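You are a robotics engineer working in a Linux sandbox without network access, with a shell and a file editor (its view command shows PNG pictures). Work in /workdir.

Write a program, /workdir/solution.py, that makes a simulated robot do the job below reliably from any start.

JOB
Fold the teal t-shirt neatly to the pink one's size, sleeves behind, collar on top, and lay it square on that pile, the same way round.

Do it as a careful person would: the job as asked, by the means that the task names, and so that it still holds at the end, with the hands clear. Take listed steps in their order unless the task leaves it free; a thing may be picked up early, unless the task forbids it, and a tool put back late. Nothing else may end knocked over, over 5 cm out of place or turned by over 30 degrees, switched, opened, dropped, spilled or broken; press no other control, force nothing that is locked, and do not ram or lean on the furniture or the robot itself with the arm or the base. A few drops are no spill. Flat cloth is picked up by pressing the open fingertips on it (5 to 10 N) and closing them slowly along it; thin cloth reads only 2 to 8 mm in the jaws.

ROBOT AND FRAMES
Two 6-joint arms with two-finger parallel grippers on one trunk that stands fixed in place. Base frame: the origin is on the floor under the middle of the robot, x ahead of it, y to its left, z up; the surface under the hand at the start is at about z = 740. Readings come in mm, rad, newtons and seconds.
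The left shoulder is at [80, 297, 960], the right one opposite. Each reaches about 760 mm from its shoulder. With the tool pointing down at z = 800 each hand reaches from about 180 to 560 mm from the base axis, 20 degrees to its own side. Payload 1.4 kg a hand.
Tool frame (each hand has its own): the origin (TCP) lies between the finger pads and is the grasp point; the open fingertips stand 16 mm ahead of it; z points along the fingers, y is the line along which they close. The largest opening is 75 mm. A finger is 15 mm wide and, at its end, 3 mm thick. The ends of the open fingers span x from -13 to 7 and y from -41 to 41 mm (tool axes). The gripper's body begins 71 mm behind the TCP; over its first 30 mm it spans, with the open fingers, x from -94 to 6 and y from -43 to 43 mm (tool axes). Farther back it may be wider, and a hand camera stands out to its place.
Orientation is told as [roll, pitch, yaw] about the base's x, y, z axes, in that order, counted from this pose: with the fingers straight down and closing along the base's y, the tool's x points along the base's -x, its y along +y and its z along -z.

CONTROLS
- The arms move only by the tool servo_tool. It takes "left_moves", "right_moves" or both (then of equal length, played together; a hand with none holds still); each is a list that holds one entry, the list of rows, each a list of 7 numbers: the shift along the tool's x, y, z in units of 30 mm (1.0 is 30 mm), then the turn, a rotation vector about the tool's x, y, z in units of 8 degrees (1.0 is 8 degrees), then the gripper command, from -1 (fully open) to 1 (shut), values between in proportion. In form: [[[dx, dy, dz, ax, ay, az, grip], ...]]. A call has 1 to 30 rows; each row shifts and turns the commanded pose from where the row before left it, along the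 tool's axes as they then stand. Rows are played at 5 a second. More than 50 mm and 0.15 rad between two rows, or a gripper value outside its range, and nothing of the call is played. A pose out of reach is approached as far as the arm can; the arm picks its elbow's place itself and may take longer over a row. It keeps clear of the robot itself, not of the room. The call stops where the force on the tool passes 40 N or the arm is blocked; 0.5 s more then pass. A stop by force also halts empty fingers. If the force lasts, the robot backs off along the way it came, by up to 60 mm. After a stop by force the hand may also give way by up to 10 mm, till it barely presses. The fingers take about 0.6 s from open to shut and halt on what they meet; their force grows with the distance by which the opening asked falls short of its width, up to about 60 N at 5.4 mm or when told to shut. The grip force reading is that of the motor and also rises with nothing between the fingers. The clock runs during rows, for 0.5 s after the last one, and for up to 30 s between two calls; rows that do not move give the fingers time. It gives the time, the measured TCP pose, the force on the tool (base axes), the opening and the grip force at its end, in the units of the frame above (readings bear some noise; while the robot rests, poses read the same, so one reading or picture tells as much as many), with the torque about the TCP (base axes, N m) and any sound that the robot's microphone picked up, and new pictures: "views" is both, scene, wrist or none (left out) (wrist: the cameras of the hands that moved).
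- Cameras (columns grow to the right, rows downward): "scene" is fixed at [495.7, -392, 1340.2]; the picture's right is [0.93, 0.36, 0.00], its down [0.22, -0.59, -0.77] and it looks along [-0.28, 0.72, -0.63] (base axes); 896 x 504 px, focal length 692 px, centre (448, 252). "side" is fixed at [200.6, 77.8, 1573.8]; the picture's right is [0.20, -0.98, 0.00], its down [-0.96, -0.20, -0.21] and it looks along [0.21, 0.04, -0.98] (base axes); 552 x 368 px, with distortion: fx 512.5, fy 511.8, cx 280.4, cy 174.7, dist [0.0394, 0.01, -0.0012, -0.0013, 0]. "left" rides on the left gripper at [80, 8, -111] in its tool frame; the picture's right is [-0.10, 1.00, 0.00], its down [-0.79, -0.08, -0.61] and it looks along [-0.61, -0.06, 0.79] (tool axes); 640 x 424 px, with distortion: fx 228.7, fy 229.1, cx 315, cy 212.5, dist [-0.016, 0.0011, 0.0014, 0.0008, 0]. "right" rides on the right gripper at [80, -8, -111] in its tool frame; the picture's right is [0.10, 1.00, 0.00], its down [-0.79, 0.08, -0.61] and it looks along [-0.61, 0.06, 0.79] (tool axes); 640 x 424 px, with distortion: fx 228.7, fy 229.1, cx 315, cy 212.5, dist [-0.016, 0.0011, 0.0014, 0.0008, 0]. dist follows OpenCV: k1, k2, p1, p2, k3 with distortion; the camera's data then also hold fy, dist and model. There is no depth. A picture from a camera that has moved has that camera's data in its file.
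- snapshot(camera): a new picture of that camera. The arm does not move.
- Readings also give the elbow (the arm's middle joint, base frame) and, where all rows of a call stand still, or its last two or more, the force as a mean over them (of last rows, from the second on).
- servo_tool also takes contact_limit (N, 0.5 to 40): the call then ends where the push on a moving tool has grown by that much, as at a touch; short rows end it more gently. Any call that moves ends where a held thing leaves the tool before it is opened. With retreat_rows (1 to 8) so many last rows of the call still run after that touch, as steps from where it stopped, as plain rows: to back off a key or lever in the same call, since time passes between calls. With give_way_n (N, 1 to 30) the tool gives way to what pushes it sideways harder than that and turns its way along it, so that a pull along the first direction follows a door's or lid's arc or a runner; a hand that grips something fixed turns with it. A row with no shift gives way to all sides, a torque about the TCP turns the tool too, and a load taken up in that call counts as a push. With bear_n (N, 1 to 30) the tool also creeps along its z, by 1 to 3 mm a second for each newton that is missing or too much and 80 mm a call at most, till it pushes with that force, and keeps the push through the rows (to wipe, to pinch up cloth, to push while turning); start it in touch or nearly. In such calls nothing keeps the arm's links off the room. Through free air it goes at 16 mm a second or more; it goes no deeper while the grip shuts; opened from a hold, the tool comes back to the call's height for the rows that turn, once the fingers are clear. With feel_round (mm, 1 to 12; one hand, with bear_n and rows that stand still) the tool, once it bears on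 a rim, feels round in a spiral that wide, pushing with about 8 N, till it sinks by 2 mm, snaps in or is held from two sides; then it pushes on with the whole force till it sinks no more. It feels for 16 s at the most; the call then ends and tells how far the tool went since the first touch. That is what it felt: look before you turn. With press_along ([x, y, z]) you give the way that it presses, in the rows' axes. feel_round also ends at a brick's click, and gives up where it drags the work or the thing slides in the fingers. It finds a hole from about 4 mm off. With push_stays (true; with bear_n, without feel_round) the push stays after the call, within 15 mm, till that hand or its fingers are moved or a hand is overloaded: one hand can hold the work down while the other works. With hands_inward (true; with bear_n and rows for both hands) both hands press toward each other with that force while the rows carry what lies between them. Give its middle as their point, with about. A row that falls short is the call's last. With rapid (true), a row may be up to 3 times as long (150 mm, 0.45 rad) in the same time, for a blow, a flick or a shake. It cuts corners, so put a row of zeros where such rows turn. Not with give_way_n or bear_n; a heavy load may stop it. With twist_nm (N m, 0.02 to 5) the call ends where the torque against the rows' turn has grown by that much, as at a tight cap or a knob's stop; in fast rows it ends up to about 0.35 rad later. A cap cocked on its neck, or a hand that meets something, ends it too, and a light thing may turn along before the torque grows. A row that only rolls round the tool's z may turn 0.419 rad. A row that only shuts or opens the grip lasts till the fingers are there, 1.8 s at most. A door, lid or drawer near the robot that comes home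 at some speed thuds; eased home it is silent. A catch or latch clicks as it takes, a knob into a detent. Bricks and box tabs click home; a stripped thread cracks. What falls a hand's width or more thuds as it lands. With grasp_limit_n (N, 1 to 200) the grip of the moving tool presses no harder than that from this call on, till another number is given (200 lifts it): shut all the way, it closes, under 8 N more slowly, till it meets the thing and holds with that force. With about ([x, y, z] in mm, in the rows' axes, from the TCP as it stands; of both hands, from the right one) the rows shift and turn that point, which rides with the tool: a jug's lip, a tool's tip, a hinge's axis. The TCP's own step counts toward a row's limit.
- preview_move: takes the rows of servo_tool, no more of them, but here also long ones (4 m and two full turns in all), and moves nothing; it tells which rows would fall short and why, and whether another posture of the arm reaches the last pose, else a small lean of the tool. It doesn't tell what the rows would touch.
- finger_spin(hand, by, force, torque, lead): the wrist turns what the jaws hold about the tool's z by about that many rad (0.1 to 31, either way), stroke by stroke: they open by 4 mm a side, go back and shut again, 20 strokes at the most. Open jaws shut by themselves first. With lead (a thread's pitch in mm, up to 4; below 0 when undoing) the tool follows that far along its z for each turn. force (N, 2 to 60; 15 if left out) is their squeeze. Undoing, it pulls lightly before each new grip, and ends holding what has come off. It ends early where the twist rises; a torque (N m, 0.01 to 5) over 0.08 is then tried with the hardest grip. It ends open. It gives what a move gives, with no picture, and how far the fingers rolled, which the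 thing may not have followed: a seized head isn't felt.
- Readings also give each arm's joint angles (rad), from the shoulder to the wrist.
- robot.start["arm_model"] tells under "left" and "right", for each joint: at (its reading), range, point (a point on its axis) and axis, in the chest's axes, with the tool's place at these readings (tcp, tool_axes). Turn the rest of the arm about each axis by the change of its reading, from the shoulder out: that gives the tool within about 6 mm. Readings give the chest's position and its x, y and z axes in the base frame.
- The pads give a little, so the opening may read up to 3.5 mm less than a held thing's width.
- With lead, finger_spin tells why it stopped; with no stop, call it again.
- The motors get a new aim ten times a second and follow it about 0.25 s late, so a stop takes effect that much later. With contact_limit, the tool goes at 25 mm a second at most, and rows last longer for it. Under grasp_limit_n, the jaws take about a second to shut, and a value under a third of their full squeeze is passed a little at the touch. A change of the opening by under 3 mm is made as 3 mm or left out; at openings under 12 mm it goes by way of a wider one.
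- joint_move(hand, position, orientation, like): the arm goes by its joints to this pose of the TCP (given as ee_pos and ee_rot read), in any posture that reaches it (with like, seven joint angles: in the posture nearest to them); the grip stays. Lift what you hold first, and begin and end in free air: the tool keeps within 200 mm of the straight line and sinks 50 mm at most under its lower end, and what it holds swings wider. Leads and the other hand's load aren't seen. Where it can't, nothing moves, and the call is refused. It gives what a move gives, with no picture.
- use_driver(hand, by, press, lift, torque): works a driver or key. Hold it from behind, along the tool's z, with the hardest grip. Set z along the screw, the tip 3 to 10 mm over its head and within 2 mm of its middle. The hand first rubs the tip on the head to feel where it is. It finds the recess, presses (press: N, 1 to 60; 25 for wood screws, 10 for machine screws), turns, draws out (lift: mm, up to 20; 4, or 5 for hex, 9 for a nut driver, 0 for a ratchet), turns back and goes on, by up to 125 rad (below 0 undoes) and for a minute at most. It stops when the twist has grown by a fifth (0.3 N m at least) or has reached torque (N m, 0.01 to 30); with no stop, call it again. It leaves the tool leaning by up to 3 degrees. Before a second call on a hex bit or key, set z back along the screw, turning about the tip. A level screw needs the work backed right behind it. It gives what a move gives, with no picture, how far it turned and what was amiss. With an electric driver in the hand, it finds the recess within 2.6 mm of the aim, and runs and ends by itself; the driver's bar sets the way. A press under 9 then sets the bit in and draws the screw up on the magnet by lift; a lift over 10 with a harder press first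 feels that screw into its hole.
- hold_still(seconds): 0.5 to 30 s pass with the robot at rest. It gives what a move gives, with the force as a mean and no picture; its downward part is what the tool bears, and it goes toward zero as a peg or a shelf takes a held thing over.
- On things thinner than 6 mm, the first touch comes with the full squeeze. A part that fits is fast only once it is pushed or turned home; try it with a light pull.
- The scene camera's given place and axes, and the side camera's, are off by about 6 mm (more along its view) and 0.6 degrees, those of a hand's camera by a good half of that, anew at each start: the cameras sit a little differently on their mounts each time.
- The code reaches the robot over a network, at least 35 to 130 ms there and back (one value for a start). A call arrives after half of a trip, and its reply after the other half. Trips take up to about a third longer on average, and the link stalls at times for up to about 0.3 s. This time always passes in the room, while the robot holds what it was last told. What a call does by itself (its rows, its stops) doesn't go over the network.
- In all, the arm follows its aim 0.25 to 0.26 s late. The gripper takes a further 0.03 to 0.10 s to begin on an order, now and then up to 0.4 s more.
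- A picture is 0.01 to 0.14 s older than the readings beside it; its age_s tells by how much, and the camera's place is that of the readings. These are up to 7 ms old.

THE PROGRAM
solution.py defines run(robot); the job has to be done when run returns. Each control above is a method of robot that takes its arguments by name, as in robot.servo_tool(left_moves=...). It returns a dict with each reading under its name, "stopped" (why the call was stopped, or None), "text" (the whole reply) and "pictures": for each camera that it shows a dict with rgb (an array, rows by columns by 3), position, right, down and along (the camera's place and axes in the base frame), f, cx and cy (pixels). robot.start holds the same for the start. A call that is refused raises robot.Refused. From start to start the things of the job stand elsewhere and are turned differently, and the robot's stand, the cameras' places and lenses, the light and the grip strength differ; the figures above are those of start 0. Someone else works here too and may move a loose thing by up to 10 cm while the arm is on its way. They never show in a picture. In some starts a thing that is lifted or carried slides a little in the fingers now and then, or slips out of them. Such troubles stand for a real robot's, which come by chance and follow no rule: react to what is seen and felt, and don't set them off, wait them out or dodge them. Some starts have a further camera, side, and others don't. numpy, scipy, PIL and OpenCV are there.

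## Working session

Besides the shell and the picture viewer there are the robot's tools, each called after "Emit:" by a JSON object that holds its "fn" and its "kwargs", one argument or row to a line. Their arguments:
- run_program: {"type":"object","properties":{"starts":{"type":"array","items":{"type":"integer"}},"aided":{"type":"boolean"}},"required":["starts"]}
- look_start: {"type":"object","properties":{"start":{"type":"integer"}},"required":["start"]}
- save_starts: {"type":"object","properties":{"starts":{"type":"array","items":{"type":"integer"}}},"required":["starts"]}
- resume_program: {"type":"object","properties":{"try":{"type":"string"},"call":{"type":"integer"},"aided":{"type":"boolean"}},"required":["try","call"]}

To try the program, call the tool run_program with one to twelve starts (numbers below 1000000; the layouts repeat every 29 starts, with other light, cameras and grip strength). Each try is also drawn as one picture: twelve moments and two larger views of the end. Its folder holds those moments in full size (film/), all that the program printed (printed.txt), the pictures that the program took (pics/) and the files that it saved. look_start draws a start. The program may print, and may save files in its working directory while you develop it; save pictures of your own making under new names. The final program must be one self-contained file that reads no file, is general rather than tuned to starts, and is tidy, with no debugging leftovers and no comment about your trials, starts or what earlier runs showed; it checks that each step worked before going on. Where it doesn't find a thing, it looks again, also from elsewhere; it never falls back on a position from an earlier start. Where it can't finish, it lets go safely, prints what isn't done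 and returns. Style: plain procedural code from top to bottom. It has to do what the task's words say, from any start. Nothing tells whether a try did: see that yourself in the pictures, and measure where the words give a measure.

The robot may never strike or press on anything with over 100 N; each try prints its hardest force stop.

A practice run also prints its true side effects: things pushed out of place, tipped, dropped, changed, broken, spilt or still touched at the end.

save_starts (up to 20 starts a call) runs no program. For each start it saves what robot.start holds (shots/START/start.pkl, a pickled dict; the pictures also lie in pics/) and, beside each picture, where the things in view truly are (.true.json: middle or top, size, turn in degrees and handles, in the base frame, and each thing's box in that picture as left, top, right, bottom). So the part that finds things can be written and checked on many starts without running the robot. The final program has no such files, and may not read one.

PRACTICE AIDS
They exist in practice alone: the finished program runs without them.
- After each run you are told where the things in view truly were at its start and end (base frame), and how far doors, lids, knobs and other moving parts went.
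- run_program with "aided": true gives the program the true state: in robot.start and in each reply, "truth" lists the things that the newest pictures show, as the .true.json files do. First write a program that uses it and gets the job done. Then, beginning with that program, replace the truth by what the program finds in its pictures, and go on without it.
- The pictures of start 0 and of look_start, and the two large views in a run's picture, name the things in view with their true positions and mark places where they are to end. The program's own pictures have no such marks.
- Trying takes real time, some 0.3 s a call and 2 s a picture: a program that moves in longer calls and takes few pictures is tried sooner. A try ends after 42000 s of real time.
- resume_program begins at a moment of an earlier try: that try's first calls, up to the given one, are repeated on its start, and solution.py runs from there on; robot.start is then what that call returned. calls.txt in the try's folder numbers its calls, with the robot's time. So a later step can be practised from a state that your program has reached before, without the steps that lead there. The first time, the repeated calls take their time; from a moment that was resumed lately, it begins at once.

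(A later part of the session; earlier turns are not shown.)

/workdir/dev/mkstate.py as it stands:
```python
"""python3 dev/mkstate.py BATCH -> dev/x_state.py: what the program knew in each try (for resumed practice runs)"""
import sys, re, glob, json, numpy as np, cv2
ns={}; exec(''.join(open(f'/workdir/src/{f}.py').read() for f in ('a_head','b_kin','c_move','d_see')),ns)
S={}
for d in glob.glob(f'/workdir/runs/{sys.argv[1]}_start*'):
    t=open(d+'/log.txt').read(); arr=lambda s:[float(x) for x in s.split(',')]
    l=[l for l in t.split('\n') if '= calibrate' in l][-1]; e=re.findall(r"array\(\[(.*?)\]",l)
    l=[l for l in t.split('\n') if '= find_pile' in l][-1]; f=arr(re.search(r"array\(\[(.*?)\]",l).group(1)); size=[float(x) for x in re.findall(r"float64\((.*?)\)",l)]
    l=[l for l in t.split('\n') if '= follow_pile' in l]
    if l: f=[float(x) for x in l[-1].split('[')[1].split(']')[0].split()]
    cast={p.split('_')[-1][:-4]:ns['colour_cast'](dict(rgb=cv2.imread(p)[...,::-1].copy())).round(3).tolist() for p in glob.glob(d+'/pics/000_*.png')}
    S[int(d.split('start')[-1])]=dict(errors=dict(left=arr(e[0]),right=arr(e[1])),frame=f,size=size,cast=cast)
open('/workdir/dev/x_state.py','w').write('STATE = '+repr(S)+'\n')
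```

```bash
cd /workdir; cat src/a_head.py src/c_move.py; cat dev/x_dev.py dev/var.py dev/mk.sh
```

```text
"""Folds the teal t-shirt and lays it on the pile of folded shirts.

Both hands lift the shirt by its middle and lay it down again with its lower half behind. They then lift
it by its left fold line, so that the left side and sleeve drop behind, and lay it on the pile to and fro,
which puts the right side and sleeve behind too. Every grasp is aimed by the camera of the hand that does it.

Lengths are in mm and angles in degrees. A frame on the table is (x, y, heading); on a shirt, u runs toward
the collar and v to the left. A hand's aim is (x, y, z, yaw, tilt, roll) of its fingertips.
"""
import cv2
import numpy as np
from scipy.optimize import least_squares
from scipy.spatial import cKDTree
from scipy.spatial.transform import Rotation as Rot, Slerp

LEFT, RIGHT = HANDS = ('left', 'right')
SIDE = {LEFT: 1.0, RIGHT: -1.0}
MOUNT = {hand: np.array([60, 300 * SIDE[hand], 960]) for hand in HANDS}
LINKS = np.array([20, 264, 252.3, 74])   # from the mount to the shoulder, the elbow, the wrist's first and its second joint
UP = np.array([0, 0, 1.0])
DOWN = np.diag([-1.0, 1.0, -1.0])       # tool axes with the fingers straight down
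TIP = 16.0                              # fingertips ahead of the TCP
WRIST = np.array([-44, 0, -166 - TIP])  # from the fingertips, in the tool's axes
CAMERA = np.array([80, 0, -111 - TIP])  # likewise
TABLE = 740.0
CLOTH = TABLE + 2                       # top of the flat shirt
PILE_RIM = TABLE + 31                   # middle of the top shirt's rounded edge
PILE_TOP = TABLE + 41
PACKET = PILE_TOP + 15                  # rim of the folded shirt on the pile
TABLE_TOP = np.array([50, 950, -700, 600])   # the range of x and y in which things are looked for
TEAL = np.array([-0.57, -0.02])         # the shirt's tints in white light

HALF_SHIRT = [(0, 182), (292, 183), (293, 189), (281, 218), (286, 226), (377, 281), (386, 277), (447, 177),
              (466, 133), (485, 80), (500, 57), (491, 42), (487, 28), (484, 0)]
SHIRT = np.array(HALF_SHIRT + [(u, -v) for u, v in HALF_SHIRT[-2::-1]], float)

LENGTH = 484                            # from the hem to the back of the collar
CHEST = np.array([272, 400, -80, 80])   # the range of u and v that holds the print

OVERVIEW = {LEFT: np.array([305.0, 150, 1000, -12, 0, 0]), RIGHT: np.array([280.0, -100, 1000, 8, -5, 0])}
ASIDE = {LEFT: np.array([260.0, 335, 1000, 0, 0, 0]), RIGHT: np.array([260.0, -420, 1000, 0, 0, 0])}
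SURVEY = {LEFT: [(367, 110, 946, 59, -13, -1), (333, -10, 968, 36, 37, 70), (280, 170, 940, 29, -7, 64),
                 (400, 285, 1040, -27, 56, -62), (458, 285, 936, -91, -5, 1)],
          RIGHT: [(337, -134, 923, -12, -15, -8), (310, 130, 989, -18, 44, -68), (263, -27, 943, 36, 35, 67), (287, -44, 910, 79, -10, 3)]}
ERROR_SIZES = np.array([2, 1, 1.5, 2.5, 1.5, 2.5, 15, 10, 4, 4, 3, 6])
VIEW_NOISE = np.array([0.5, 0.5, 0.5, 2.3, 2.3, 2.3])
PINCH = 42                              # opening from which the cloth is pinched up
MIDDLE = 261
WIDE = 155
EDGE = 3
SHOULDER = 36
OUTSET = 8
STRETCH = 4
AHEAD = 3
LEAD = 12
ALLOWED = (0.88, 1.0, None)
NARROWER = 6
TAUT = 3
SWING = 84
TRAIL = 250
AZ = -30
FURROW = 0.14
SPEED = 110


# ---------------------------------------------------------------- moving

class Trouble(Exception):
    """A step of the job did not work."""


class Slip(Trouble):
    """The shirt has slipped out of a hand."""


def play(rig, rows, **options):
    try:
        rig['now'] = rig['robot'].servo_tool(**{hand + '_moves': [rows[hand]] for hand in rows}, **options)
    except rig['robot'].Refused as refusal:
        rig['now'] = dict(rig['robot'].hold_still(seconds=0.5), stopped='refused: %s' % refusal)


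def holds(rig, hand):
    return rig['opening'][hand] == 0 and 1.2 < rig['now'][hand + '_grip_width'] < 12


def glide(rig, keys, speed=220, watch=True):
    """Moves the hands through keys, and makes sure that those which hold the shirt keep it."""
    holding = [hand for hand in HANDS if holds(rig, hand) and (watch or hand not in keys[0])]
    for _ in range(3):
        path, marks = plan(rig, keys, speed)
        for first in range(0, marks[-1], 30):
            part = slice(first, first + 31)
            play(rig, {h: rows_along(tips[part], axes[part], rig['opening'][h]) for h, (tips, axes) in path.items()})
            lost = [hand for hand in holding if not holds(rig, hand)]
            if rig['now']['stopped'] or lost:
                break
        row = first + np.argmin(sum(np.linalg.norm(path[h][0][part] - read_pose(rig, h)[0], axis=1) for h in path))
        reached = min(np.searchsorted(marks, row), len(keys) - 1)
        rig['aim'].update({h: np.array(keys[reached if rig['now']['stopped'] or lost else -1][h], float) for h in path})
        if lost:
            raise Slip('the shirt slipped out of the %s hand' % lost[0])
        if not rig['now']['stopped']:
            return
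        if not any(word in rig['now']['stopped'] for word in ('left the tool', 'refused')):
            break
        keys = keys[reached:]
    raise Trouble('an arm was stopped: ' + rig['now']['stopped'])


def shift(rig, hands, steps, watch=True):
    """Moves the hands by steps, each counted from where they are now."""
    tips = {h: fingertips(rig, h) for h in hands}
    glide(rig, [{h: (*(tips[h] + step), *rig['aim'][h][3:]) for h in hands} for step in steps], 125, watch)


def skid(rig, hand):
    """The way, in the tool's axes, by which the soft arm lets the fingertips skid under the pinching force."""
    tip, axes = read_pose(rig, hand)
    out = outward(hand, tip)
    return (5 + 36 * (axes[:, 2] @ out)) * out @ axes


def bear(rig, hand, openings, against_skid):
    """Presses the fingertips straight down while the fingers go through the openings."""
    step = -against_skid * skid(rig, hand) / 30 / len(openings)
    rows = [[*(step + [0.01 * (-1) ** i, 0, 0]).tolist(), 0, 0, 0, grip_value(opening)] for i, opening in enumerate(openings)]
    play(rig, {hand: rows}, bear_n=6, press_along=(-read_pose(rig, hand)[1][2]).tolist())


def set_fingers(rig, hands, opening):
    rig['opening'].update({h: opening for h in hands})
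    play(rig, {h: [[0, 0, 0, 0, 0, 0, grip_value(opening)]] * 2 for h in hands})


def let_go(rig, hands, away=(0, 0)):
    """Opens the fingers just enough and draws them off the cloth, a little toward away and then up."""
    set_fingers(rig, hands, 22)
    rig['picked'] = {h: aim for h, aim in rig['picked'].items() if h not in hands}
    shift(rig, hands, [(*away, 12), (*away, 70)])


def put_back(rig):
    """Lays what the hands still hold down where it was picked up, and lets go."""
    picked = rig['picked']
    if any(holds(rig, h) for h in picked):
        tips = {h: fingertips(rig, h) for h in picked}
        halfway = {h: aim_at((tips[h] + picked[h][:3])[:2] / 2, tips[h][2], *rig['aim'][h][3:]) for h in picked}
        glide(rig, [halfway, picked], 100, watch=False)
    let_go(rig, HANDS)


def draw_back(rig):
    """Takes both hands up and away; first the one that reaches farther across."""
    for hand in sorted(HANDS, key=lambda h: SIDE[h] * fingertips(rig, h)[1]):
        glide(rig, [{hand: OVERVIEW[hand]}])


# ---- dev logging (not part of the final program)
import os, time, traceback, sys, pickle
np.set_printoptions(precision=1, suppress=True, linewidth=200)
LOG = open('log.txt', 'w'); T0 = time.time(); N = [0]; RIG = []; PAT = 0
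def log(*a): LOG.write(' '.join(str(x) for x in a) + '\n'); LOG.flush()
def start_number(): return int(os.environ.get('DRY') or os.getcwd().split('start')[-1])
def stage():
    names = [f.name for f in traceback.extract_stack()]; names = names[names.index("run") + 2:] if 'run' in names else names
    return '/'.join(n for n in dict.fromkeys(names) if n not in ('stage', 'play', 'glide', 'match', 'run', 'look', 'logged', '<dictcomp>', '<listcomp>', 'servo_tool', 'do_job'))[:30]
_play, _match, _look, _run, _measure, _stirred = play, match, look, run, measure, stirred
def true_teal(r):
    for t in r.get('truth', []):
        if 'teal' in t['name']: log('   TRUE', np.array(t['own_corners']).astype(int).tolist(), t['neck'], t['top_z'], 'wall %.0f' % (time.time() - T0))
def play(rig, rows, **kw):
    RIG[:] = [rig]
    st = stage(); extra = (st in SHOW) and 'bear_n' not in kw
    _play(rig, rows, **kw, **({'views': 'both'} if extra else {})); r = rig['now']; N[0] += 1
    for h in rows:
        log('%3d %-26s t=%.1f %s' % (N[0], st, r['clock'], h[0]), fingertips(rig, h), np.degrees(r[h + '_ee_rot']).round(), 'F', np.array(r[h + '_ft_force']).round(), 'w', r[h + '_grip_width'], r[h + '_grasp_force'], r['stopped'] or '')
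    for l in r['text'].split('\n'):
        if 'reach' in l or 'sound' in l or 'left the' in l: log('   !!', l[:200])
    if extra: true_teal(r)
SHOW = ('lay_on_pile',)
def look(rig, camera):
    N[0] += 1; v = _look(rig, camera)
    if not os.environ.get('DRY'): pickle.dump({k: v[k] for k in ('lens', 'position', 'pivot', 'axes')}, open('view_%03d_%s.pkl' % (N[0], camera), 'wb'))
    return v
def match(view, rim, model, frame, *a):
    r = _match(view, rim, model, frame, *a)
    if 'search' in [f.name[:6] for f in traceback.extract_stack()] or 'learn' in stage(): return r
    log('    match', stage(), 'frame', r[0], 'moved', r[0] - frame, 'lean', r[1], 'met %.2f' % r[2], len(rim[0])); return r
def stirred(a, b):
    log('    stirred', [int((~grown(~(a['teal'] & b['wood'] | a['wood'] & b['teal']), k)).sum()) for k in (0, 2, 4)]); return _stirred(a, b)
def measure(patch, near):
    r = _measure(patch, near); log('    measure', stage(), r[0], 'len %.0f' % r[1], r[2].round()); return r
def logged(f):
    def logged(*a):
        r = f(*a); log('  =', f.__name__, {k: v for k, v in r.items() if k != 'model'} if isinstance(r, dict) else r, a[0]['errors'] if f.__name__ == 'calibrate' else ''); return r
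    return logged
calibrate, find_pile, search_shirt, search_print, find_halved, follow_pile, take_side = (logged(f) for f in (calibrate, find_pile, search_shirt, search_print, find_halved, follow_pile, take_side))
_pinch = pinch
def pinch(rig, grips, *a):
    log('  grips', {h: np.array(g) for h, g in grips.items()}); return _pinch(rig, grips, *a)
def run(robot):
    v = VAR.get(start_number(), {}); globals().update(v); log('VAR', v)
    _run(robot)
K = [0]
def shoot(rig, name, cams=(RIGHT,)):
    for cam in cams:
        if cam not in rig['cast']: continue
        r = rig['robot'].snapshot(camera=cam); p = dict(r['pictures'][cam]); K[0] += 1
        if cam in HANDS:
            tip, axes = read_pose(rig, cam); sh, turn = misreading(rig, cam, tip, axes)
            v = displaced(dict(position=np.array(p['position']) + axes @ rig['errors'][cam][9:], pivot=tip, axes=np.array([p['right'], p['down'], p['along']])), turn, sh)
            p.update(position=v['position'], right=v['axes'][0], down=v['axes'][1], along=v['axes'][2]); p['free'] = ~gripper_mask(dict(v, lens=np.array([[p['f'], 0, p['cx']], [0, p['f'], p['cy']], [0, 0, 1]]), teal=p['rgb'][..., 0]), tip + sh, turn @ axes, 22); true_teal(r)
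        cv2.imwrite('m_%02d_%s_%s.png' % (K[0], name, cam), p['rgb'][..., ::-1]); pickle.dump({k: v for k, v in p.items() if k != 'rgb'}, open('m_%02d_%s_%s.pkl' % (K[0], name, cam), 'wb'))
def at(f, u, v, z, yaw, tilt=0, roll=0): return {RIGHT: aim_at(place(f, (u, v)), PILE_TOP + z, f[2] + yaw, tilt, roll)}
def top(rig, f, name):
    glide(rig, [at(f, -10, -60, 215, 80)]); shoot(rig, name, (RIGHT, 'scene'))
def scan(rig, f, name):
    keep = rig['opening'][RIGHT]; rig['opening'][RIGHT] = 22
    for u, v in ((-30, -50), (20, -50), (20, 10), (-30, 10), (-30, 70), (20, 70)):
        glide(rig, [at(f, u, v, 130, 80)]); shoot(rig, 'n' + name)
    top(rig, f, name); rig['opening'][RIGHT] = keep
furrow = (lambda f: lambda *a: (lambda r: (log('  = furrow %.2f' % r), r)[1])(f(*a)))(furrow)
_lay_keys = lay_keys
def lay_keys(rig, frame, *a):
    r = _lay_keys(rig, frame, *a); log('  = widest_swing', within(frame, r[5][LEFT])[1].round(), [int(k[LEFT][4]) for k in r[:9]], 'trim', a[-1]); return r
_inspect = inspect; INS = [0]; SCAN = 0
def inspect(rig, pile):
    r = _inspect(rig, pile); INS[0] += 1; name = 'i%d' % INS[0] if 'lay_on' in stage() else 'end'
    log('  = inspect', name, np.array(list(r[0].values())).round(2).tolist(), r[1])
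    if not os.environ.get('DRY'): scan(rig, pile['frame'], 'end') if SCAN and name == 'end' else shoot(rig, name, (RIGHT,))
    return r
VAR = {}
cd /workdir; cat src/a_head.py src/b_kin.py src/c_move.py src/d_see.py src/e_job.py dev/x_dev.py dev/var.py > solution.py
```

```bash
cd /workdir; cat src/d_see.py; cat src/b_kin.py
```

```text
# ---------------------------------------------------------------- seeing

def place(frame, points):
    """Points given in a frame on the table, in the base frame."""
    cos, sin = heading(frame[2])
    return np.asarray(points, float)[..., :2] @ [[cos, sin], [-sin, cos]] + frame[:2]


def moved(frame, u, v, turn=0):
    """The frame that lies at (u, v) in this one."""
    return np.r_[place(frame, (u, v)), frame[2] + turn]


def within(frame, points):
    """Points given in the base frame, in a frame on the table."""
    cos, sin = heading(frame[2])
    return (np.asarray(points, float)[..., :2] - frame[:2]) @ [[cos, -sin], [sin, cos]]


def along_outline(corners, z):
    """Points 1 mm apart round a polygon, at the height z."""
    ring = np.vstack([corners, corners[:1]])
    way = np.r_[0, np.cumsum(np.linalg.norm(np.diff(ring, axis=0), axis=1))]
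    at = np.arange(0, way[-1])
    return np.c_[np.interp(at, way, ring[:, 0]), np.interp(at, way, ring[:, 1]), np.full(len(at), z)]


OUTLINE = along_outline(SHIRT, CLOTH)
CREASE = np.array([(0, v, CLOTH + 2) for v in range(-150, 151)])
COLLAR = OUTLINE[OUTLINE[:, 0] > LENGTH - 9] + [-LENGTH, 0, 4]


def tints(rgb):
    """Red and blue against green, as logarithms, so that shade does not change them."""
    shade = np.log(cv2.GaussianBlur(rgb.astype(np.float32), (0, 0), 1.0) + 6)
    return shade[..., [0, 2]] - shade[..., [1]]


def colour_cast(picture):
    """How far a camera's colours are off, as the teal shirt shows it."""
    tint = tints(picture['rgb']).reshape(-1, 2)
    teal = tint[tint[:, 0] < -0.38]
    return np.median(teal, axis=0) - TEAL if len(teal) > 2000 else np.zeros(2)


def to_pixels(view, points):
    seen = (points - view['position']) @ view['axes'].T
    return seen[:, :2] / np.maximum(seen[:, 2:], 1.0) * np.diag(view['lens'])[:2] + view['lens'][:2, 2]


def to_level(view, pixels, z):
    rays = np.c_[pixels, np.ones(len(pixels))] @ np.linalg.inv(view['lens']).T @ view['axes']
    return view['position'] + rays * (z - view['position'][2]) / np.minimum(rays[:, 2:], -1e-3)


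def read_picture(picture, cast):
    """A picture without its lens distortion, sorted into colours."""
    lens = np.array([[picture['f'], 0, picture['cx']], [0, picture.get('fy', picture['f']), picture['cy']], [0, 0, 1]])
    rgb = cv2.undistort(picture['rgb'], lens, np.array(picture.get('dist', np.zeros(5)), float))
    red, blue = np.moveaxis(tints(rgb) - cast, -1, 0)
    sure = (red < -0.38) & (abs(blue) < 0.15)
    teal = (red < -0.2) & grown(sure, 3)
    position = np.array(picture['position'], float)
    return dict(lens=lens, position=position, pivot=position, free=np.ones_like(teal), teal=teal, shade=np.log(cv2.GaussianBlur(rgb[..., 1], (0, 0), 1.0) + 6.0),
                axes=np.array([picture['right'], picture['down'], picture['along']], float),
                wood=(red > 0.04) & (red < 0.42) & (blue < -0.16),
                pink=(red + blue > 0.12) & (blue > -0.1) & (red < 0.6) & (rgb[..., 0] > 70))


def gripper_mask(view, tip, axes, opening):
    """The part of a hand camera's picture that its gripper may hide."""
    ends = [(x, y * (opening / 2 + 7), 4) for x in (-17, 11) for y in (-1, 1)]
    body = [(x, y * 54, z) for x in (-96, 10) for y in (-1, 1) for z in (-75, -117)]
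    hull = cv2.convexHull(to_pixels(view, tip + np.array(ends + body) @ axes.T).astype(np.int32))
    return cv2.fillConvexPoly(np.zeros(view['teal'].shape, np.uint8), hull, 1) > 0


def grown(mask, pixels):
    return cv2.dilate(mask.astype(np.uint8), np.ones((2 * pixels + 1, 2 * pixels + 1))) > 0


def displaced(view, turn, shift):
    """The view with its camera turned about the pivot and shifted."""
    pivot = view['pivot'] + shift
    return dict(view, axes=view['axes'] @ turn.T, pivot=pivot, position=pivot + turn @ (view['position'] - view['pivot']))


def leaned(view, lean):
    """The view with its camera turned about the x and y axes by lean[:2], and raised by lean[2]."""
    return displaced(view, Rot.from_rotvec([*lean[:2], 0], degrees=True).as_matrix(), [0, 0, lean[2]])


def rim_of(inside, outside):
    """Pixels on the rim of the patches of inside where outside borders them, and the rim's normals there."""
    soft = cv2.GaussianBlur(inside.astype(np.float32), (0, 0), 1.5)
    rims = cv2.findContours((soft > 0.5).astype(np.uint8), cv2.RETR_LIST, cv2.CHAIN_APPROX_NONE)[0]
    pixels = np.vstack([np.zeros((0, 2), int)] + [rim[:, 0] for rim in rims if len(rim) > 30])
    pixels = pixels[np.pad(grown(outside, 4)[3:-3, 3:-3], 3)[pixels[:, 1], pixels[:, 0]]]
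    slope = np.dstack(np.gradient(soft)[::-1])[pixels[:, 1], pixels[:, 0]]
    normals = -slope / (np.linalg.norm(slope, axis=1, keepdims=True) + 1e-6)
    return pixels + 0.5 * normals, normals


def from_above(view, picture, z, step, frame=(0, 0, 0), box=TABLE_TOP):
    """A box of the frame on the level z, as seen from above: cell (i, j) lies at step * (i, j) from the box's corner."""
    cells = np.moveaxis(np.mgrid[box[0]:box[1]:step, box[2]:box[3]:step], 0, -1)
    points = np.c_[place(frame, cells).reshape(-1, 2), np.full(cells.size // 2, z)]
    pixels = to_pixels(view, points).reshape(cells.shape).astype(np.float32)
    return cv2.remap(picture.astype(np.float32), pixels, None, cv2.INTER_LINEAR)


def largest_patch(top):
    """Points 2 mm apart that fill the hull of the largest patch in a picture of the table top from above."""
    top = cv2.morphologyEx((top > 0.5).astype(np.uint8), cv2.MORPH_OPEN, np.ones((3, 3)))
    rims = cv2.findContours(top, cv2.RETR_EXTERNAL, cv2.CHAIN_APPROX_SIMPLE)[0]
    patch = np.zeros_like(top)
    if rims:
        cv2.fillPoly(patch, [cv2.convexHull(max(rims, key=cv2.contourArea))], 1)
    return 2.0 * np.argwhere(patch) + TABLE_TOP[::2]


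def pink_patch(view):
    return largest_patch(from_above(view, view['pink'], PILE_RIM, 2))


def measure(patch, near):
    """The frame in the middle of a four-sided patch, headed about along near; its length, and its widths along it."""
    edge = cv2.minAreaRect(patch.astype(np.float32))[2]
    frame = np.r_[patch.mean(0), near + (edge - near + 45) % 90 - 45]
    for _ in range(3):
        u, v = within(frame, patch).T
        bands = np.linspace(u.min() + 45, u.max() - 45, 9)
        sides = np.array([(v[abs(u - band) < 3].min(), v[abs(u - band) < 3].max()) for band in bands])
        slope, offset = np.polyfit(bands, sides.mean(1), 1)
        frame = np.r_[place(frame, [(u.min() + u.max()) / 2, offset]), frame[2] + np.degrees(slope)]
    return frame, np.ptp(u), np.ptp(sides, axis=1)


def flat_rim(view):
    return rim_of(view['teal'], view['wood'])


def pile_rim(view):
    return rim_of(view['pink'], ~grown(view['teal'] | ~view['free'], 9))


def model_of(view, rim, frame, z):
    """A rim as points in the frame, to find the same thing again from elsewhere."""
    points = within(frame, to_level(view, rim[0], z))
    return np.c_[points, np.full(len(points), z)]


def match(view, rim, model, frame, doubt=1.0):
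    """Lays the model's points on the rim. The camera may lean a little, the more the greater the doubt about it.

    Returns the model's frame, the lean, and the share of the model in view that has met the rim.
    """
    pixels, normals = rim
    if len(pixels) < 60:
        return np.array(frame), np.zeros(3), 0.0

    def drawn(guess, points):
        return to_pixels(leaned(view, guess[3:]), np.c_[place(guess, points), points[:, 2]])

    def misses(guess, points, weight):
        return np.r_[weight * ((drawn(guess, points) - pixels) * normals).sum(1), (guess - start) / leeway]

    guess = start = np.r_[frame, 0, 0, 0].astype(float)
    leeway = np.r_[10, 10, 3, doubt * np.array([0.05, 0.05, 0.3])]
    for reach in (25, 25, 18, 12, 8, 8, 5, 3, 2, 2):
        gaps, nearest = cKDTree(drawn(guess, model)).query(pixels)
        guess = least_squares(misses, guess, args=(model[nearest], 1 / (1 + (gaps / reach) ** 2)), max_nfev=4).x
    spots = drawn(guess, model)
    inside = spots[(spots > 0).all(1) & (spots < np.array(view['free'].shape[::-1]) - 1).all(1)]
    inside = inside[view['free'][inside[:, 1].astype(int), inside[:, 0].astype(int)]]
    return guess[:3], guess[3:], (cKDTree(pixels).query(inside)[0] < 3).sum() / max(len(inside), 150)


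def search_shirt(view, doubt):
    """The best match of the flat shirt's outline anywhere in view."""
    top = from_above(view, view['teal'] * 1.0 - view['wood'], CLOTH, 5)
    rim, fits = flat_rim(view), []
    for angle in range(-40, 41, 10):
        frame = np.r_[-300 * heading(angle), angle]
        shape = cv2.fillPoly(np.zeros((141, 141), np.uint8), [(place(frame, SHIRT)[:, ::-1] / 5 + 70).round().astype(np.int32)], 1)
        score = cv2.filter2D(top, -1, (2.0 * shape - grown(shape, 8)).astype(np.float32), borderType=cv2.BORDER_CONSTANT)
        frame[:2] += 5.0 * np.array(np.unravel_index(score.argmax(), score.shape)) + TABLE_TOP[::2]
        fits.append(match(view, rim, OUTLINE, frame, doubt))
    return max(fits, key=lambda fit: fit[2])


def chest_of(view, frame, z, margin=0):
    """What is not teal on the chest of a shirt that lies in this frame, seen from above."""
    return from_above(view, view['free'] & ~view['teal'], z, 2, frame, CHEST + margin * np.array([-1, 1, -1, 1]))


def search_print(rig, view, frame, z):
    """The shirt's frame, as the print on its chest tells it, looked for about the given one; and how alike the print is."""
    known, middle, fits = np.sort(rig['chests'], axis=0)[-2], CHEST[:2].mean(), []
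    for angle in frame[2] + np.arange(-20, 21):
        turned = np.r_[place(frame, (middle, 0)) - middle * heading(angle), angle]
        score = cv2.matchTemplate(chest_of(view, turned, z, 130), known, cv2.TM_CCOEFF_NORMED)
        fits.append((np.r_[place(turned, 2 * np.array(np.unravel_index(score.argmax(), score.shape)) - 130), angle], score.max()))
    return max(fits, key=lambda fit: fit[1])


def furrow(view, frame):
    """How dark a line of shade runs across the near right quarter of the folded shirt, as a pleat there casts it."""
    teal, shade = (from_above(view, view[layer], PACKET, 1, frame, (-145, 0, -120, -30)) for layer in ('teal', 'shade'))
    dips = cv2.morphologyEx(cv2.blur(shade * (teal > 0.99), (9, 1)), cv2.MORPH_BLACKHAT, np.ones((25, 1)))
    return np.percentile((dips * ~grown(teal < 0.99, 5))[20:125, 10:80].max(0), 65)


def stirred(before, after):
    """Whether the shirt has moved between two pictures of a fixed camera."""
    changed = before['teal'] & after['wood'] | before['wood'] & after['teal']
    return (~grown(~changed, 4)).sum() > 150


# ---------------------------------------------------------------- arm geometry

def heading(degrees):
    return np.array([np.cos(np.radians(degrees)), np.sin(np.radians(degrees))])


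def aim_at(spot, z, yaw, tilt=0, roll=0):
    return np.array([*spot, z, yaw, tilt, roll], float)


def tool_axes(yaw, tilt, roll):
    """Tool turned by yaw about the vertical, its fingers pointing ahead by tilt and to the right by roll."""
    return Rot.from_euler('ZXY', [yaw, -roll, -tilt], degrees=True).as_matrix() @ DOWN


def outward(hand, point):
    """The level direction from the hand's shoulder to the point."""
    way = np.r_[point[:2] - MOUNT[hand][:2], 0]
    return way / np.linalg.norm(way)


def arm_angles(hand, tip, axes):
    """For each of these tool axes with the fingertips at tip: the arm's angles from the shoulder out, and its stretch."""
    x, z = axes[:, :, 0], axes[:, :, 2]
    wrist = tip + axes @ WRIST - MOUNT[hand]
    turn = np.arctan2(wrist[:, 1], wrist[:, 0])
    out = np.c_[np.cos(turn), np.sin(turn), 0 * turn]
    sideways = np.arcsin(np.clip(np.cross(out, z)[:, 2], -1, 1))
    pitch = np.arctan2((z * out).sum(1), z[:, 2]) % (2 * np.pi)
    ahead = (wrist * out).sum(1) - LINKS[0] - LINKS[3] * np.sin(pitch)
    up = wrist[:, 2] - LINKS[3] * np.cos(pitch)
    stretch = (ahead ** 2 + up ** 2 - LINKS[1] ** 2 - LINKS[2] ** 2) / (2 * LINKS[1] * LINKS[2])
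    bend = np.arccos(np.clip(stretch, -1, 1))
    shoulder = np.arctan2(ahead, up) - np.arctan2(LINKS[2] * np.sin(bend), LINKS[1] + LINKS[2] * np.cos(bend))
    front = np.cos(pitch)[:, None] * out - np.sin(pitch)[:, None] * UP
    roll = np.arctan2((np.cross(front, x) * z).sum(1), (front * x).sum(1))
    return np.array([turn, shoulder, bend, pitch - shoulder - bend, sideways, roll, stretch])


def effects(hand, tip, axes):
    """How each error of an arm turns (rows 0 to 2) and shifts (rows 3 to 5) its hand's camera about the fingertips.

    The errors are those of its six joints, of the place of the whole arm, and of the camera's place on the gripper.
    """
    turn, *bends = arm_angles(hand, tip, axes[None])[:4, 0]
    out, across = np.array([[np.cos(turn), np.sin(turn), 0], [-np.sin(turn), np.cos(turn), 0]])
    links = [np.sin(slope) * out + np.cos(slope) * UP for slope in (np.pi / 2, *np.cumsum(bends))]
    points = MOUNT[hand] + np.cumsum([0 * UP, *(LINKS[:, None] * links), 0 * UP], axis=0)
    pins = np.array([UP, across, across, across, np.cross(across, links[3]), axes[:, 2]])
    return np.block([[pins.T, np.zeros((3, 6))], [np.radians(np.cross(pins, tip - points)).T, np.eye(3), axes]])


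def misreading(rig, hand, tip, axes):
    """The shift and the turn that take a pose of the fingertips as it is read to the true one."""
    twist = effects(hand, tip, axes)[:, :9] @ rig['errors'][hand][:9]
    return twist[3:], Rot.from_rotvec(twist[:3], degrees=True).as_matrix()


def room(hand, tip, axes):
    """How far (about in rad) each of these tool axes, with the fingertips at tip, is from the arm's limits."""
    _, _, bend, nod, sideways, roll, stretch = arm_angles(hand, tip, axes)
    joints = [3 * (0.97 - stretch), 2.76 - bend, 1.5 - abs(nod - 0.24), 1.45 - abs(sideways), 2.0 - abs(roll)]
    bulk = np.array([[80, 0, -127], [-75, 20, -101], [-75, -20, -101], [-10, 25, -101], [-10, -25, -101]])
    points = tip + np.einsum('nij,kj->nki', axes, bulk)
    stand = np.maximum(points[..., 0] - 182, points[..., 2] - 865) - [8, 31, 31, 23, 23]
    return np.min(joints + [stand.min(1) / 100], axis=0)


def posture(hand, tip, wanted, before):
    """Tool axes within reach that are nearest to those wanted: leaned along the arm and turned as little as may be."""
    if room(hand, tip, wanted[None])[0] > 0.03:
        return wanted
    lean, sway, turn = (a.ravel() for a in np.meshgrid(np.arange(-20, 96, 3.0), np.arange(-24, 25, 6.0), np.arange(-48, 49, 8.0)))
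    x, y, _ = outward(hand, tip)
    axes = (Rot.from_rotvec(np.outer(lean, [y, -x, 0]) + np.outer(sway, [x, y, 0]), degrees=True)
            * Rot.from_rotvec(np.outer(turn, [0, 0, 1]), degrees=True)).as_matrix() @ wanted
    jump = np.degrees(np.arccos(np.clip((np.einsum('nij,ij->n', axes, before) - 1) / 2, -1, 1)))
    cost = lean ** 2 + 2 * sway ** 2 + 2 * turn ** 2 + jump ** 2 + 1e6 * np.maximum(0.03 - room(hand, tip, axes), 0)
    return axes[cost.argmin()]


def as_read(rig, hand, aim):
    """The fingertips' place and the tool's axes as they will be read when the hand is truly at aim."""
    tip, axes = np.array(aim[:3], float), tool_axes(*aim[3:])
    shift, turn = misreading(rig, hand, tip, axes)
    return tip - shift, turn.T @ axes


def least_tilt(rig, hand, spot, yaw):
    """The smallest tilt with which the hand reaches this spot of the table at ease."""
    for tilt in range(46):
        tip, axes = as_read(rig, hand, aim_at(spot, TABLE, yaw, tilt))
        if room(hand, tip, axes[None])[0] > 0.06:
            break
    return tilt


def read_pose(rig, hand):
    """Where the fingertips are read to be, and the tool's axes."""
    axes = Rot.from_euler('xyz', rig['now'][hand + '_ee_rot']).as_matrix() @ DOWN
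    return np.array(rig['now'][hand + '_ee_pos']) + TIP * axes[:, 2], axes


def fingertips(rig, hand):
    tip, axes = read_pose(rig, hand)
    return tip + misreading(rig, hand, tip, axes)[0]


def grip_value(opening):
    return float(np.clip(1 - opening / 37.5, -1, 1))


def plan(rig, keys, speed):
    """Poses, row by row, through keys, each of which maps the hands that move to their aims; and each key's row."""
    hands = list(keys[0])
    tips = {h: [read_pose(rig, h)[0]] for h in hands}
    axes = {h: [read_pose(rig, h)[1]] for h in hands}
    last = {h: np.r_[fingertips(rig, h), rig['aim'][h][3:]] for h in hands}
    marks = []
    for key in keys:
        change = {h: np.array(key[h], float) - last[h] for h in hands}
        steps = int(max(np.abs(change[h] * [1, 1, 1, 2, 2, 2]).max() for h in hands) / 35) + 1
        for h in hands:
            for share in np.arange(1, steps + 1) / steps:
                tip, wanted = as_read(rig, h, last[h] + share * change[h])
                tips[h].append(tip)
                axes[h].append(posture(h, tip, wanted, axes[h][-1]))
            last[h] = np.array(key[h], float)
        marks.append(len(tips[hands[0]]) - 1)
    turns = {h: Rot.from_matrix(axes[h]) for h in hands}
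    effort = np.max([np.linalg.norm(np.diff(tips[h], axis=0), axis=1) / (speed / 5) for h in hands]
                    + [(turns[h][:-1].inv() * turns[h][1:]).magnitude() / 0.13 for h in hands], axis=0)
    clock = np.r_[0, np.cumsum(effort + 1e-6)]
    pace = np.r_[0, 0.5, np.ones(int(clock[-1])), 0.5]
    times = np.minimum(np.cumsum(pace) / pace.sum(), 1) * clock[-1]
    path = {h: (np.array([np.interp(times, clock, c) for c in np.transpose(tips[h])]).T,
                Slerp(clock, turns[h])(times).as_matrix()) for h in hands}
    return path, np.searchsorted(times, clock[marks] - 1e-6)


def rows_along(tips, axes, opening):
    shifts = np.einsum('nij,ni->nj', axes[:-1], np.diff(tips - TIP * axes[:, :, 2], axis=0)) / 30
    turns = Rot.from_matrix(axes[:-1].transpose(0, 2, 1) @ axes[1:]).as_rotvec(degrees=True) / 8
    return np.c_[shifts, turns, np.full(len(shifts), grip_value(opening))].tolist()
```

```bash
cd /workdir; diff <(sed -n 1,900p runs/032_start92/solution.py) solution.py | head -120; ls runs | tail -30; cat dev/tv2.py; python3 dev/mkstate.py 032 >/dev/null 2>&1; python3 dev/tv2.py 032 'i?,end' 316
```

```text
48c48
< MIDDLE = 257
---
> MIDDLE = 261
54c54
< AHEAD = 7
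---
> AHEAD = 3
56,58c56,57
< RETAKE = (0, 4, 25)
< ALLOWED = (0, 9)
< NARROWER = 10
---
> ALLOWED = (0.88, 1.0, None)
> NARROWER = 6
61c60
< CHORD = 258
---
> TRAIL = 250
63d61
< DU = 0
697,698c695,696
<     glide(rig, [key(start + 0.15 * (above - start), 0, 170), key(start + 0.5 * (above - start), 0, 275), key(above, 0, 285)], 140)
<     glide(rig, [key(crease, u, height) for u, height in ((MIDDLE + 5, 242), (170, 165), (98, 97), (20, 40), (0, 15))], 120, watch=False)
---
>     glide(rig, [key(start + 0.15 * (above - start), 0, 170), key(start + 0.5 * (above - start), 0, 275), key(above, 0, MIDDLE + 28)], 140)
>     glide(rig, [key(crease, u, height) for u, height in ((MIDDLE + 5, MIDDLE - 15), (172, 167), (98, 97), (20, 40), (0, 15))], 120, watch=False)
757,759c755,757
<         slant = np.sqrt(CHORD ** 2 - (swing - 20) ** 2)
<         keys = [key(135, 400, high, u + DU), key(135, 370, high, u + DU), key(97, 313, high, u + DU), key(60, slant + 15, high, u + 0.3 * DU), key(10, slant, high, u),
<                 key(-swing, slant, far, u, lead), key(-swing, 208, far, u, lead), key(-0.36 * swing, 180, over, u, lead / 2), key(20, 125, back, u / 2)]
---
>         slant = TRAIL + min(0.8 * (SWING + trim[1] - swing), 22)
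>         keys = [key(135, 400, high, u), key(135, 370, high, u), key(97, 313, high, u), key(60, TRAIL + 15, high, u), key(10, TRAIL, high, u),
>                 key(-swing, slant, far, u, lead), key(-swing, 208, far, u, lead), key(-0.36 * swing, 180, over, u, lead / 2), key(20, 125, back, (u - 4) / 2)]
762c760
<             return keys + [key(62, 72, back, 0), key(fold - 25, 35, low, -2), key(fold - 11, 18, low, -2)]
---
>             return keys + [key(62, 72, back, -4), key(fold - 28, 35, low, -5), key(fold - 14, 18, low, -5)]
776,780c774,778
< def retake(rig, frame, keys):
<     """The right hand pinches the shoulder of the folded shirt again, and both lift it off the pile; tells whether they did."""
<     yaw = frame[2] + RETAKE[2]
<     for inward in (0, 8):
<         spot = keys[-1][RIGHT][:2] + place((0, 0, frame[2]), (RETAKE[0] - inward, RETAKE[1]))
---
> def retake(rig, frame, keys, shoulder):
>     """The right hand pinches the shoulder again where it let go, and both lift the shirt off the pile; tells whether they did."""
>     yaw = frame[2] + 25
>     for step in ((2, 18), (-4, 10)):
>         spot = place((*shoulder, frame[2]), step)
807a806
>         shoulder = fingertips(rig, RIGHT)[:2]
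810c809
<         if max(faults.values()) < allowed or not retake(rig, frame, keys):
---
>         if max(faults.values()) < allowed or not retake(rig, frame, keys, shoulder):
813c812
<         trim = np.clip(trim + off * [0.6, -1, -1], -20, 20)
---
>         trim = np.clip(trim + off * [0.6, -1, -1] - [0, 5, 5], -22, 22)
900a900,972
> np.set_printoptions(precision=1, suppress=True, linewidth=200)
> LOG = open('log.txt', 'w'); T0 = time.time(); N = [0]; RIG = []; PAT = 0
> def log(*a): LOG.write(' '.join(str(x) for x in a) + '\n'); LOG.flush()
> def start_number(): return int(os.environ.get('DRY') or os.getcwd().split('start')[-1])
> def stage():
>     names = [f.name for f in traceback.extract_stack()]; names = names[names.index("run") + 2:] if 'run' in names else names
>     return '/'.join(n for n in dict.fromkeys(names) if n not in ('stage', 'play', 'glide', 'match', 'run', 'look', 'logged', '<dictcomp>', '<listcomp>', 'servo_tool', 'do_job'))[:30]
> _play, _match, _look, _run, _measure, _stirred = play, match, look, run, measure, stirred
> def true_teal(r):
>     for t in r.get('truth', []):
>         if 'teal' in t['name']: log('   TRUE', np.array(t['own_corners']).astype(int).tolist(), t['neck'], t['top_z'], 'wall %.0f' % (time.time() - T0))
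> def play(rig, rows, **kw):
>     RIG[:] = [rig]
>     st = stage(); extra = (st in SHOW) and 'bear_n' not in kw
>     _play(rig, rows, **kw, **({'views': 'both'} if extra else {})); r = rig['now']; N[0] += 1
>     for h in rows:
>         log('%3d %-26s t=%.1f %s' % (N[0], st, r['clock'], h[0]), fingertips(rig, h), np.degrees(r[h + '_ee_rot']).round(), 'F', np.array(r[h + '_ft_force']).round(), 'w', r[h + '_grip_width'], r[h + '_grasp_force'], r['stopped'] or '')
>     for l in r['text'].split('\n'):
>         if 'reach' in l or 'sound' in l or 'left the' in l: log('   !!', l[:200])
>     if extra: true_teal(r)
> SHOW = ('lay_on_pile',)
> def look(rig, camera):
>     N[0] += 1; v = _look(rig, camera)
>     if not os.environ.get('DRY'): pickle.dump({k: v[k] for k in ('lens', 'position', 'pivot', 'axes')}, open('view_%03d_%s.pkl' % (N[0], camera), 'wb'))
>     return v
> def match(view, rim, model, frame, *a):
>     r = _match(view, rim, model, frame, *a)
>     if 'search' in [f.name[:6] for f in traceback.extract_stack()] or 'learn' in stage(): return r
>     log('    match', stage(), 'frame', r[0], 'moved', r[0] - frame, 'lean', r[1], 'met %.2f' % r[2], len(rim[0])); return r
> def stirred(a, b):
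>     log('    stirred', [int((~grown(~(a['teal'] & b['wood'] | a['wood'] & b['teal']), k)).sum()) for k in (0, 2, 4)]); return _stirred(a, b)
> def measure(patch, near):
>     r = _measure(patch, near); log('    measure', stage(), r[0], 'len %.0f' % r[1], r[2].round()); return r
> def logged(f):
>     def logged(*a):
>         r = f(*a); log('  =', f.__name__, {k: v for k, v in r.items() if k != 'model'} if isinstance(r, dict) else r, a[0]['errors'] if f.__name__ == 'calibrate' else ''); return r
>     return logged
> calibrate, find_pile, search_shirt, search_print, find_halved, follow_pile, take_side = (logged(f) for f in (calibrate, find_pile, search_shirt, search_print, find_halved, follow_pile, take_side))
> _pinch = pinch
> def pinch(rig, grips, *a):
>     log('  grips', {h: np.array(g) for h, g in grips.items()}); return _pinch(rig, grips, *a)
> def run(robot):
>     v = VAR.get(start_number(), {}); globals().update(v); log('VAR', v)
>     _run(robot)
> K = [0]
> def shoot(rig, name, cams=(RIGHT,)):
>     for cam in cams:
>         if cam not in rig['cast']: continue
>         r = rig['robot'].snapshot(camera=cam); p = dict(r['pictures'][cam]); K[0] += 1
>         if cam in HANDS:
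>             tip, axes = read_pose(rig, cam); sh, turn = misreading(rig, cam, tip, axes)
>             v = displaced(dict(position=np.array(p['position']) + axes @ rig['errors'][cam][9:], pivot=tip, axes=np.array([p['right'], p['down'], p['along']])), turn, sh)
>             p.update(position=v['position'], right=v['axes'][0], down=v['axes'][1], along=v['axes'][2]); p['free'] = ~gripper_mask(dict(v, lens=np.array([[p['f'], 0, p['cx']], [0, p['f'], p['cy']], [0, 0, 1]]), teal=p['rgb'][..., 0]), tip + sh, turn @ axes, 22); true_teal(r)
>         cv2.imwrite('m_%02d_%s_%s.png' % (K[0], name, cam), p['rgb'][..., ::-1]); pickle.dump({k: v for k, v in p.items() if k != 'rgb'}, open('m_%02d_%s_%s.pkl' % (K[0], name, cam), 'wb'))
> def at(f, u, v, z, yaw, tilt=0, roll=0): return {RIGHT: aim_at(place(f, (u, v)), PILE_TOP + z, f[2] + yaw, tilt, roll)}
> def top(rig, f, name):
>     glide(rig, [at(f, -10, -60, 215, 80)]); shoot(rig, name, (RIGHT, 'scene'))
> def scan(rig, f, name):
031_start35
031_start38
031_start43
031_start44
031_start56
031_start67
032_start100
032_start101
032_start106
032_start107
032_start109
032_start113
032_start114
032_start88
032_start90
032_start92
032_start96
032_start99
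033_start117
033_start118
033_start119
033_start123
033_start128
033_start129
033_start133
033_start136
033_start138
033_start141
033_start142
033_start143
"""python3 dev/tv2.py BATCH names size: rectified views, the named ones side by side -> /tmp/a.png"""
import sys; sys.path.insert(0,'/workdir/dev')
from multi import *
exec(open('/workdir/dev/x_state.py').read())
size=int(sys.argv[3]); out=[]
for d in sorted(glob.glob(f'/workdir/runs/{sys.argv[1]}_start*'),key=lambda d:int(d.split('start')[-1])):
    s=int(d.split('start')[-1])
    if s not in STATE: continue
    for name in sys.argv[2].split(','):
      for p in sorted(glob.glob(f'{d}/m_*_{name}_right.png')):
        f=np.array(STATE[s]['frame'])
        im=crop(p,f,size,(-160,160,-160,160),795); k=size/320; cv2.rectangle(im,(int(53*k),int(39*k)),(int(267*k),int(281*k)),(255,255,255),1)
        cv2.putText(im,'%d (%d) %s'%(s,s%29,p.split('_')[-2]),(3,15),0,0.55,(0,255,255),2); out.append(im)
grid(out,1900//size,'/tmp/a.png')
```

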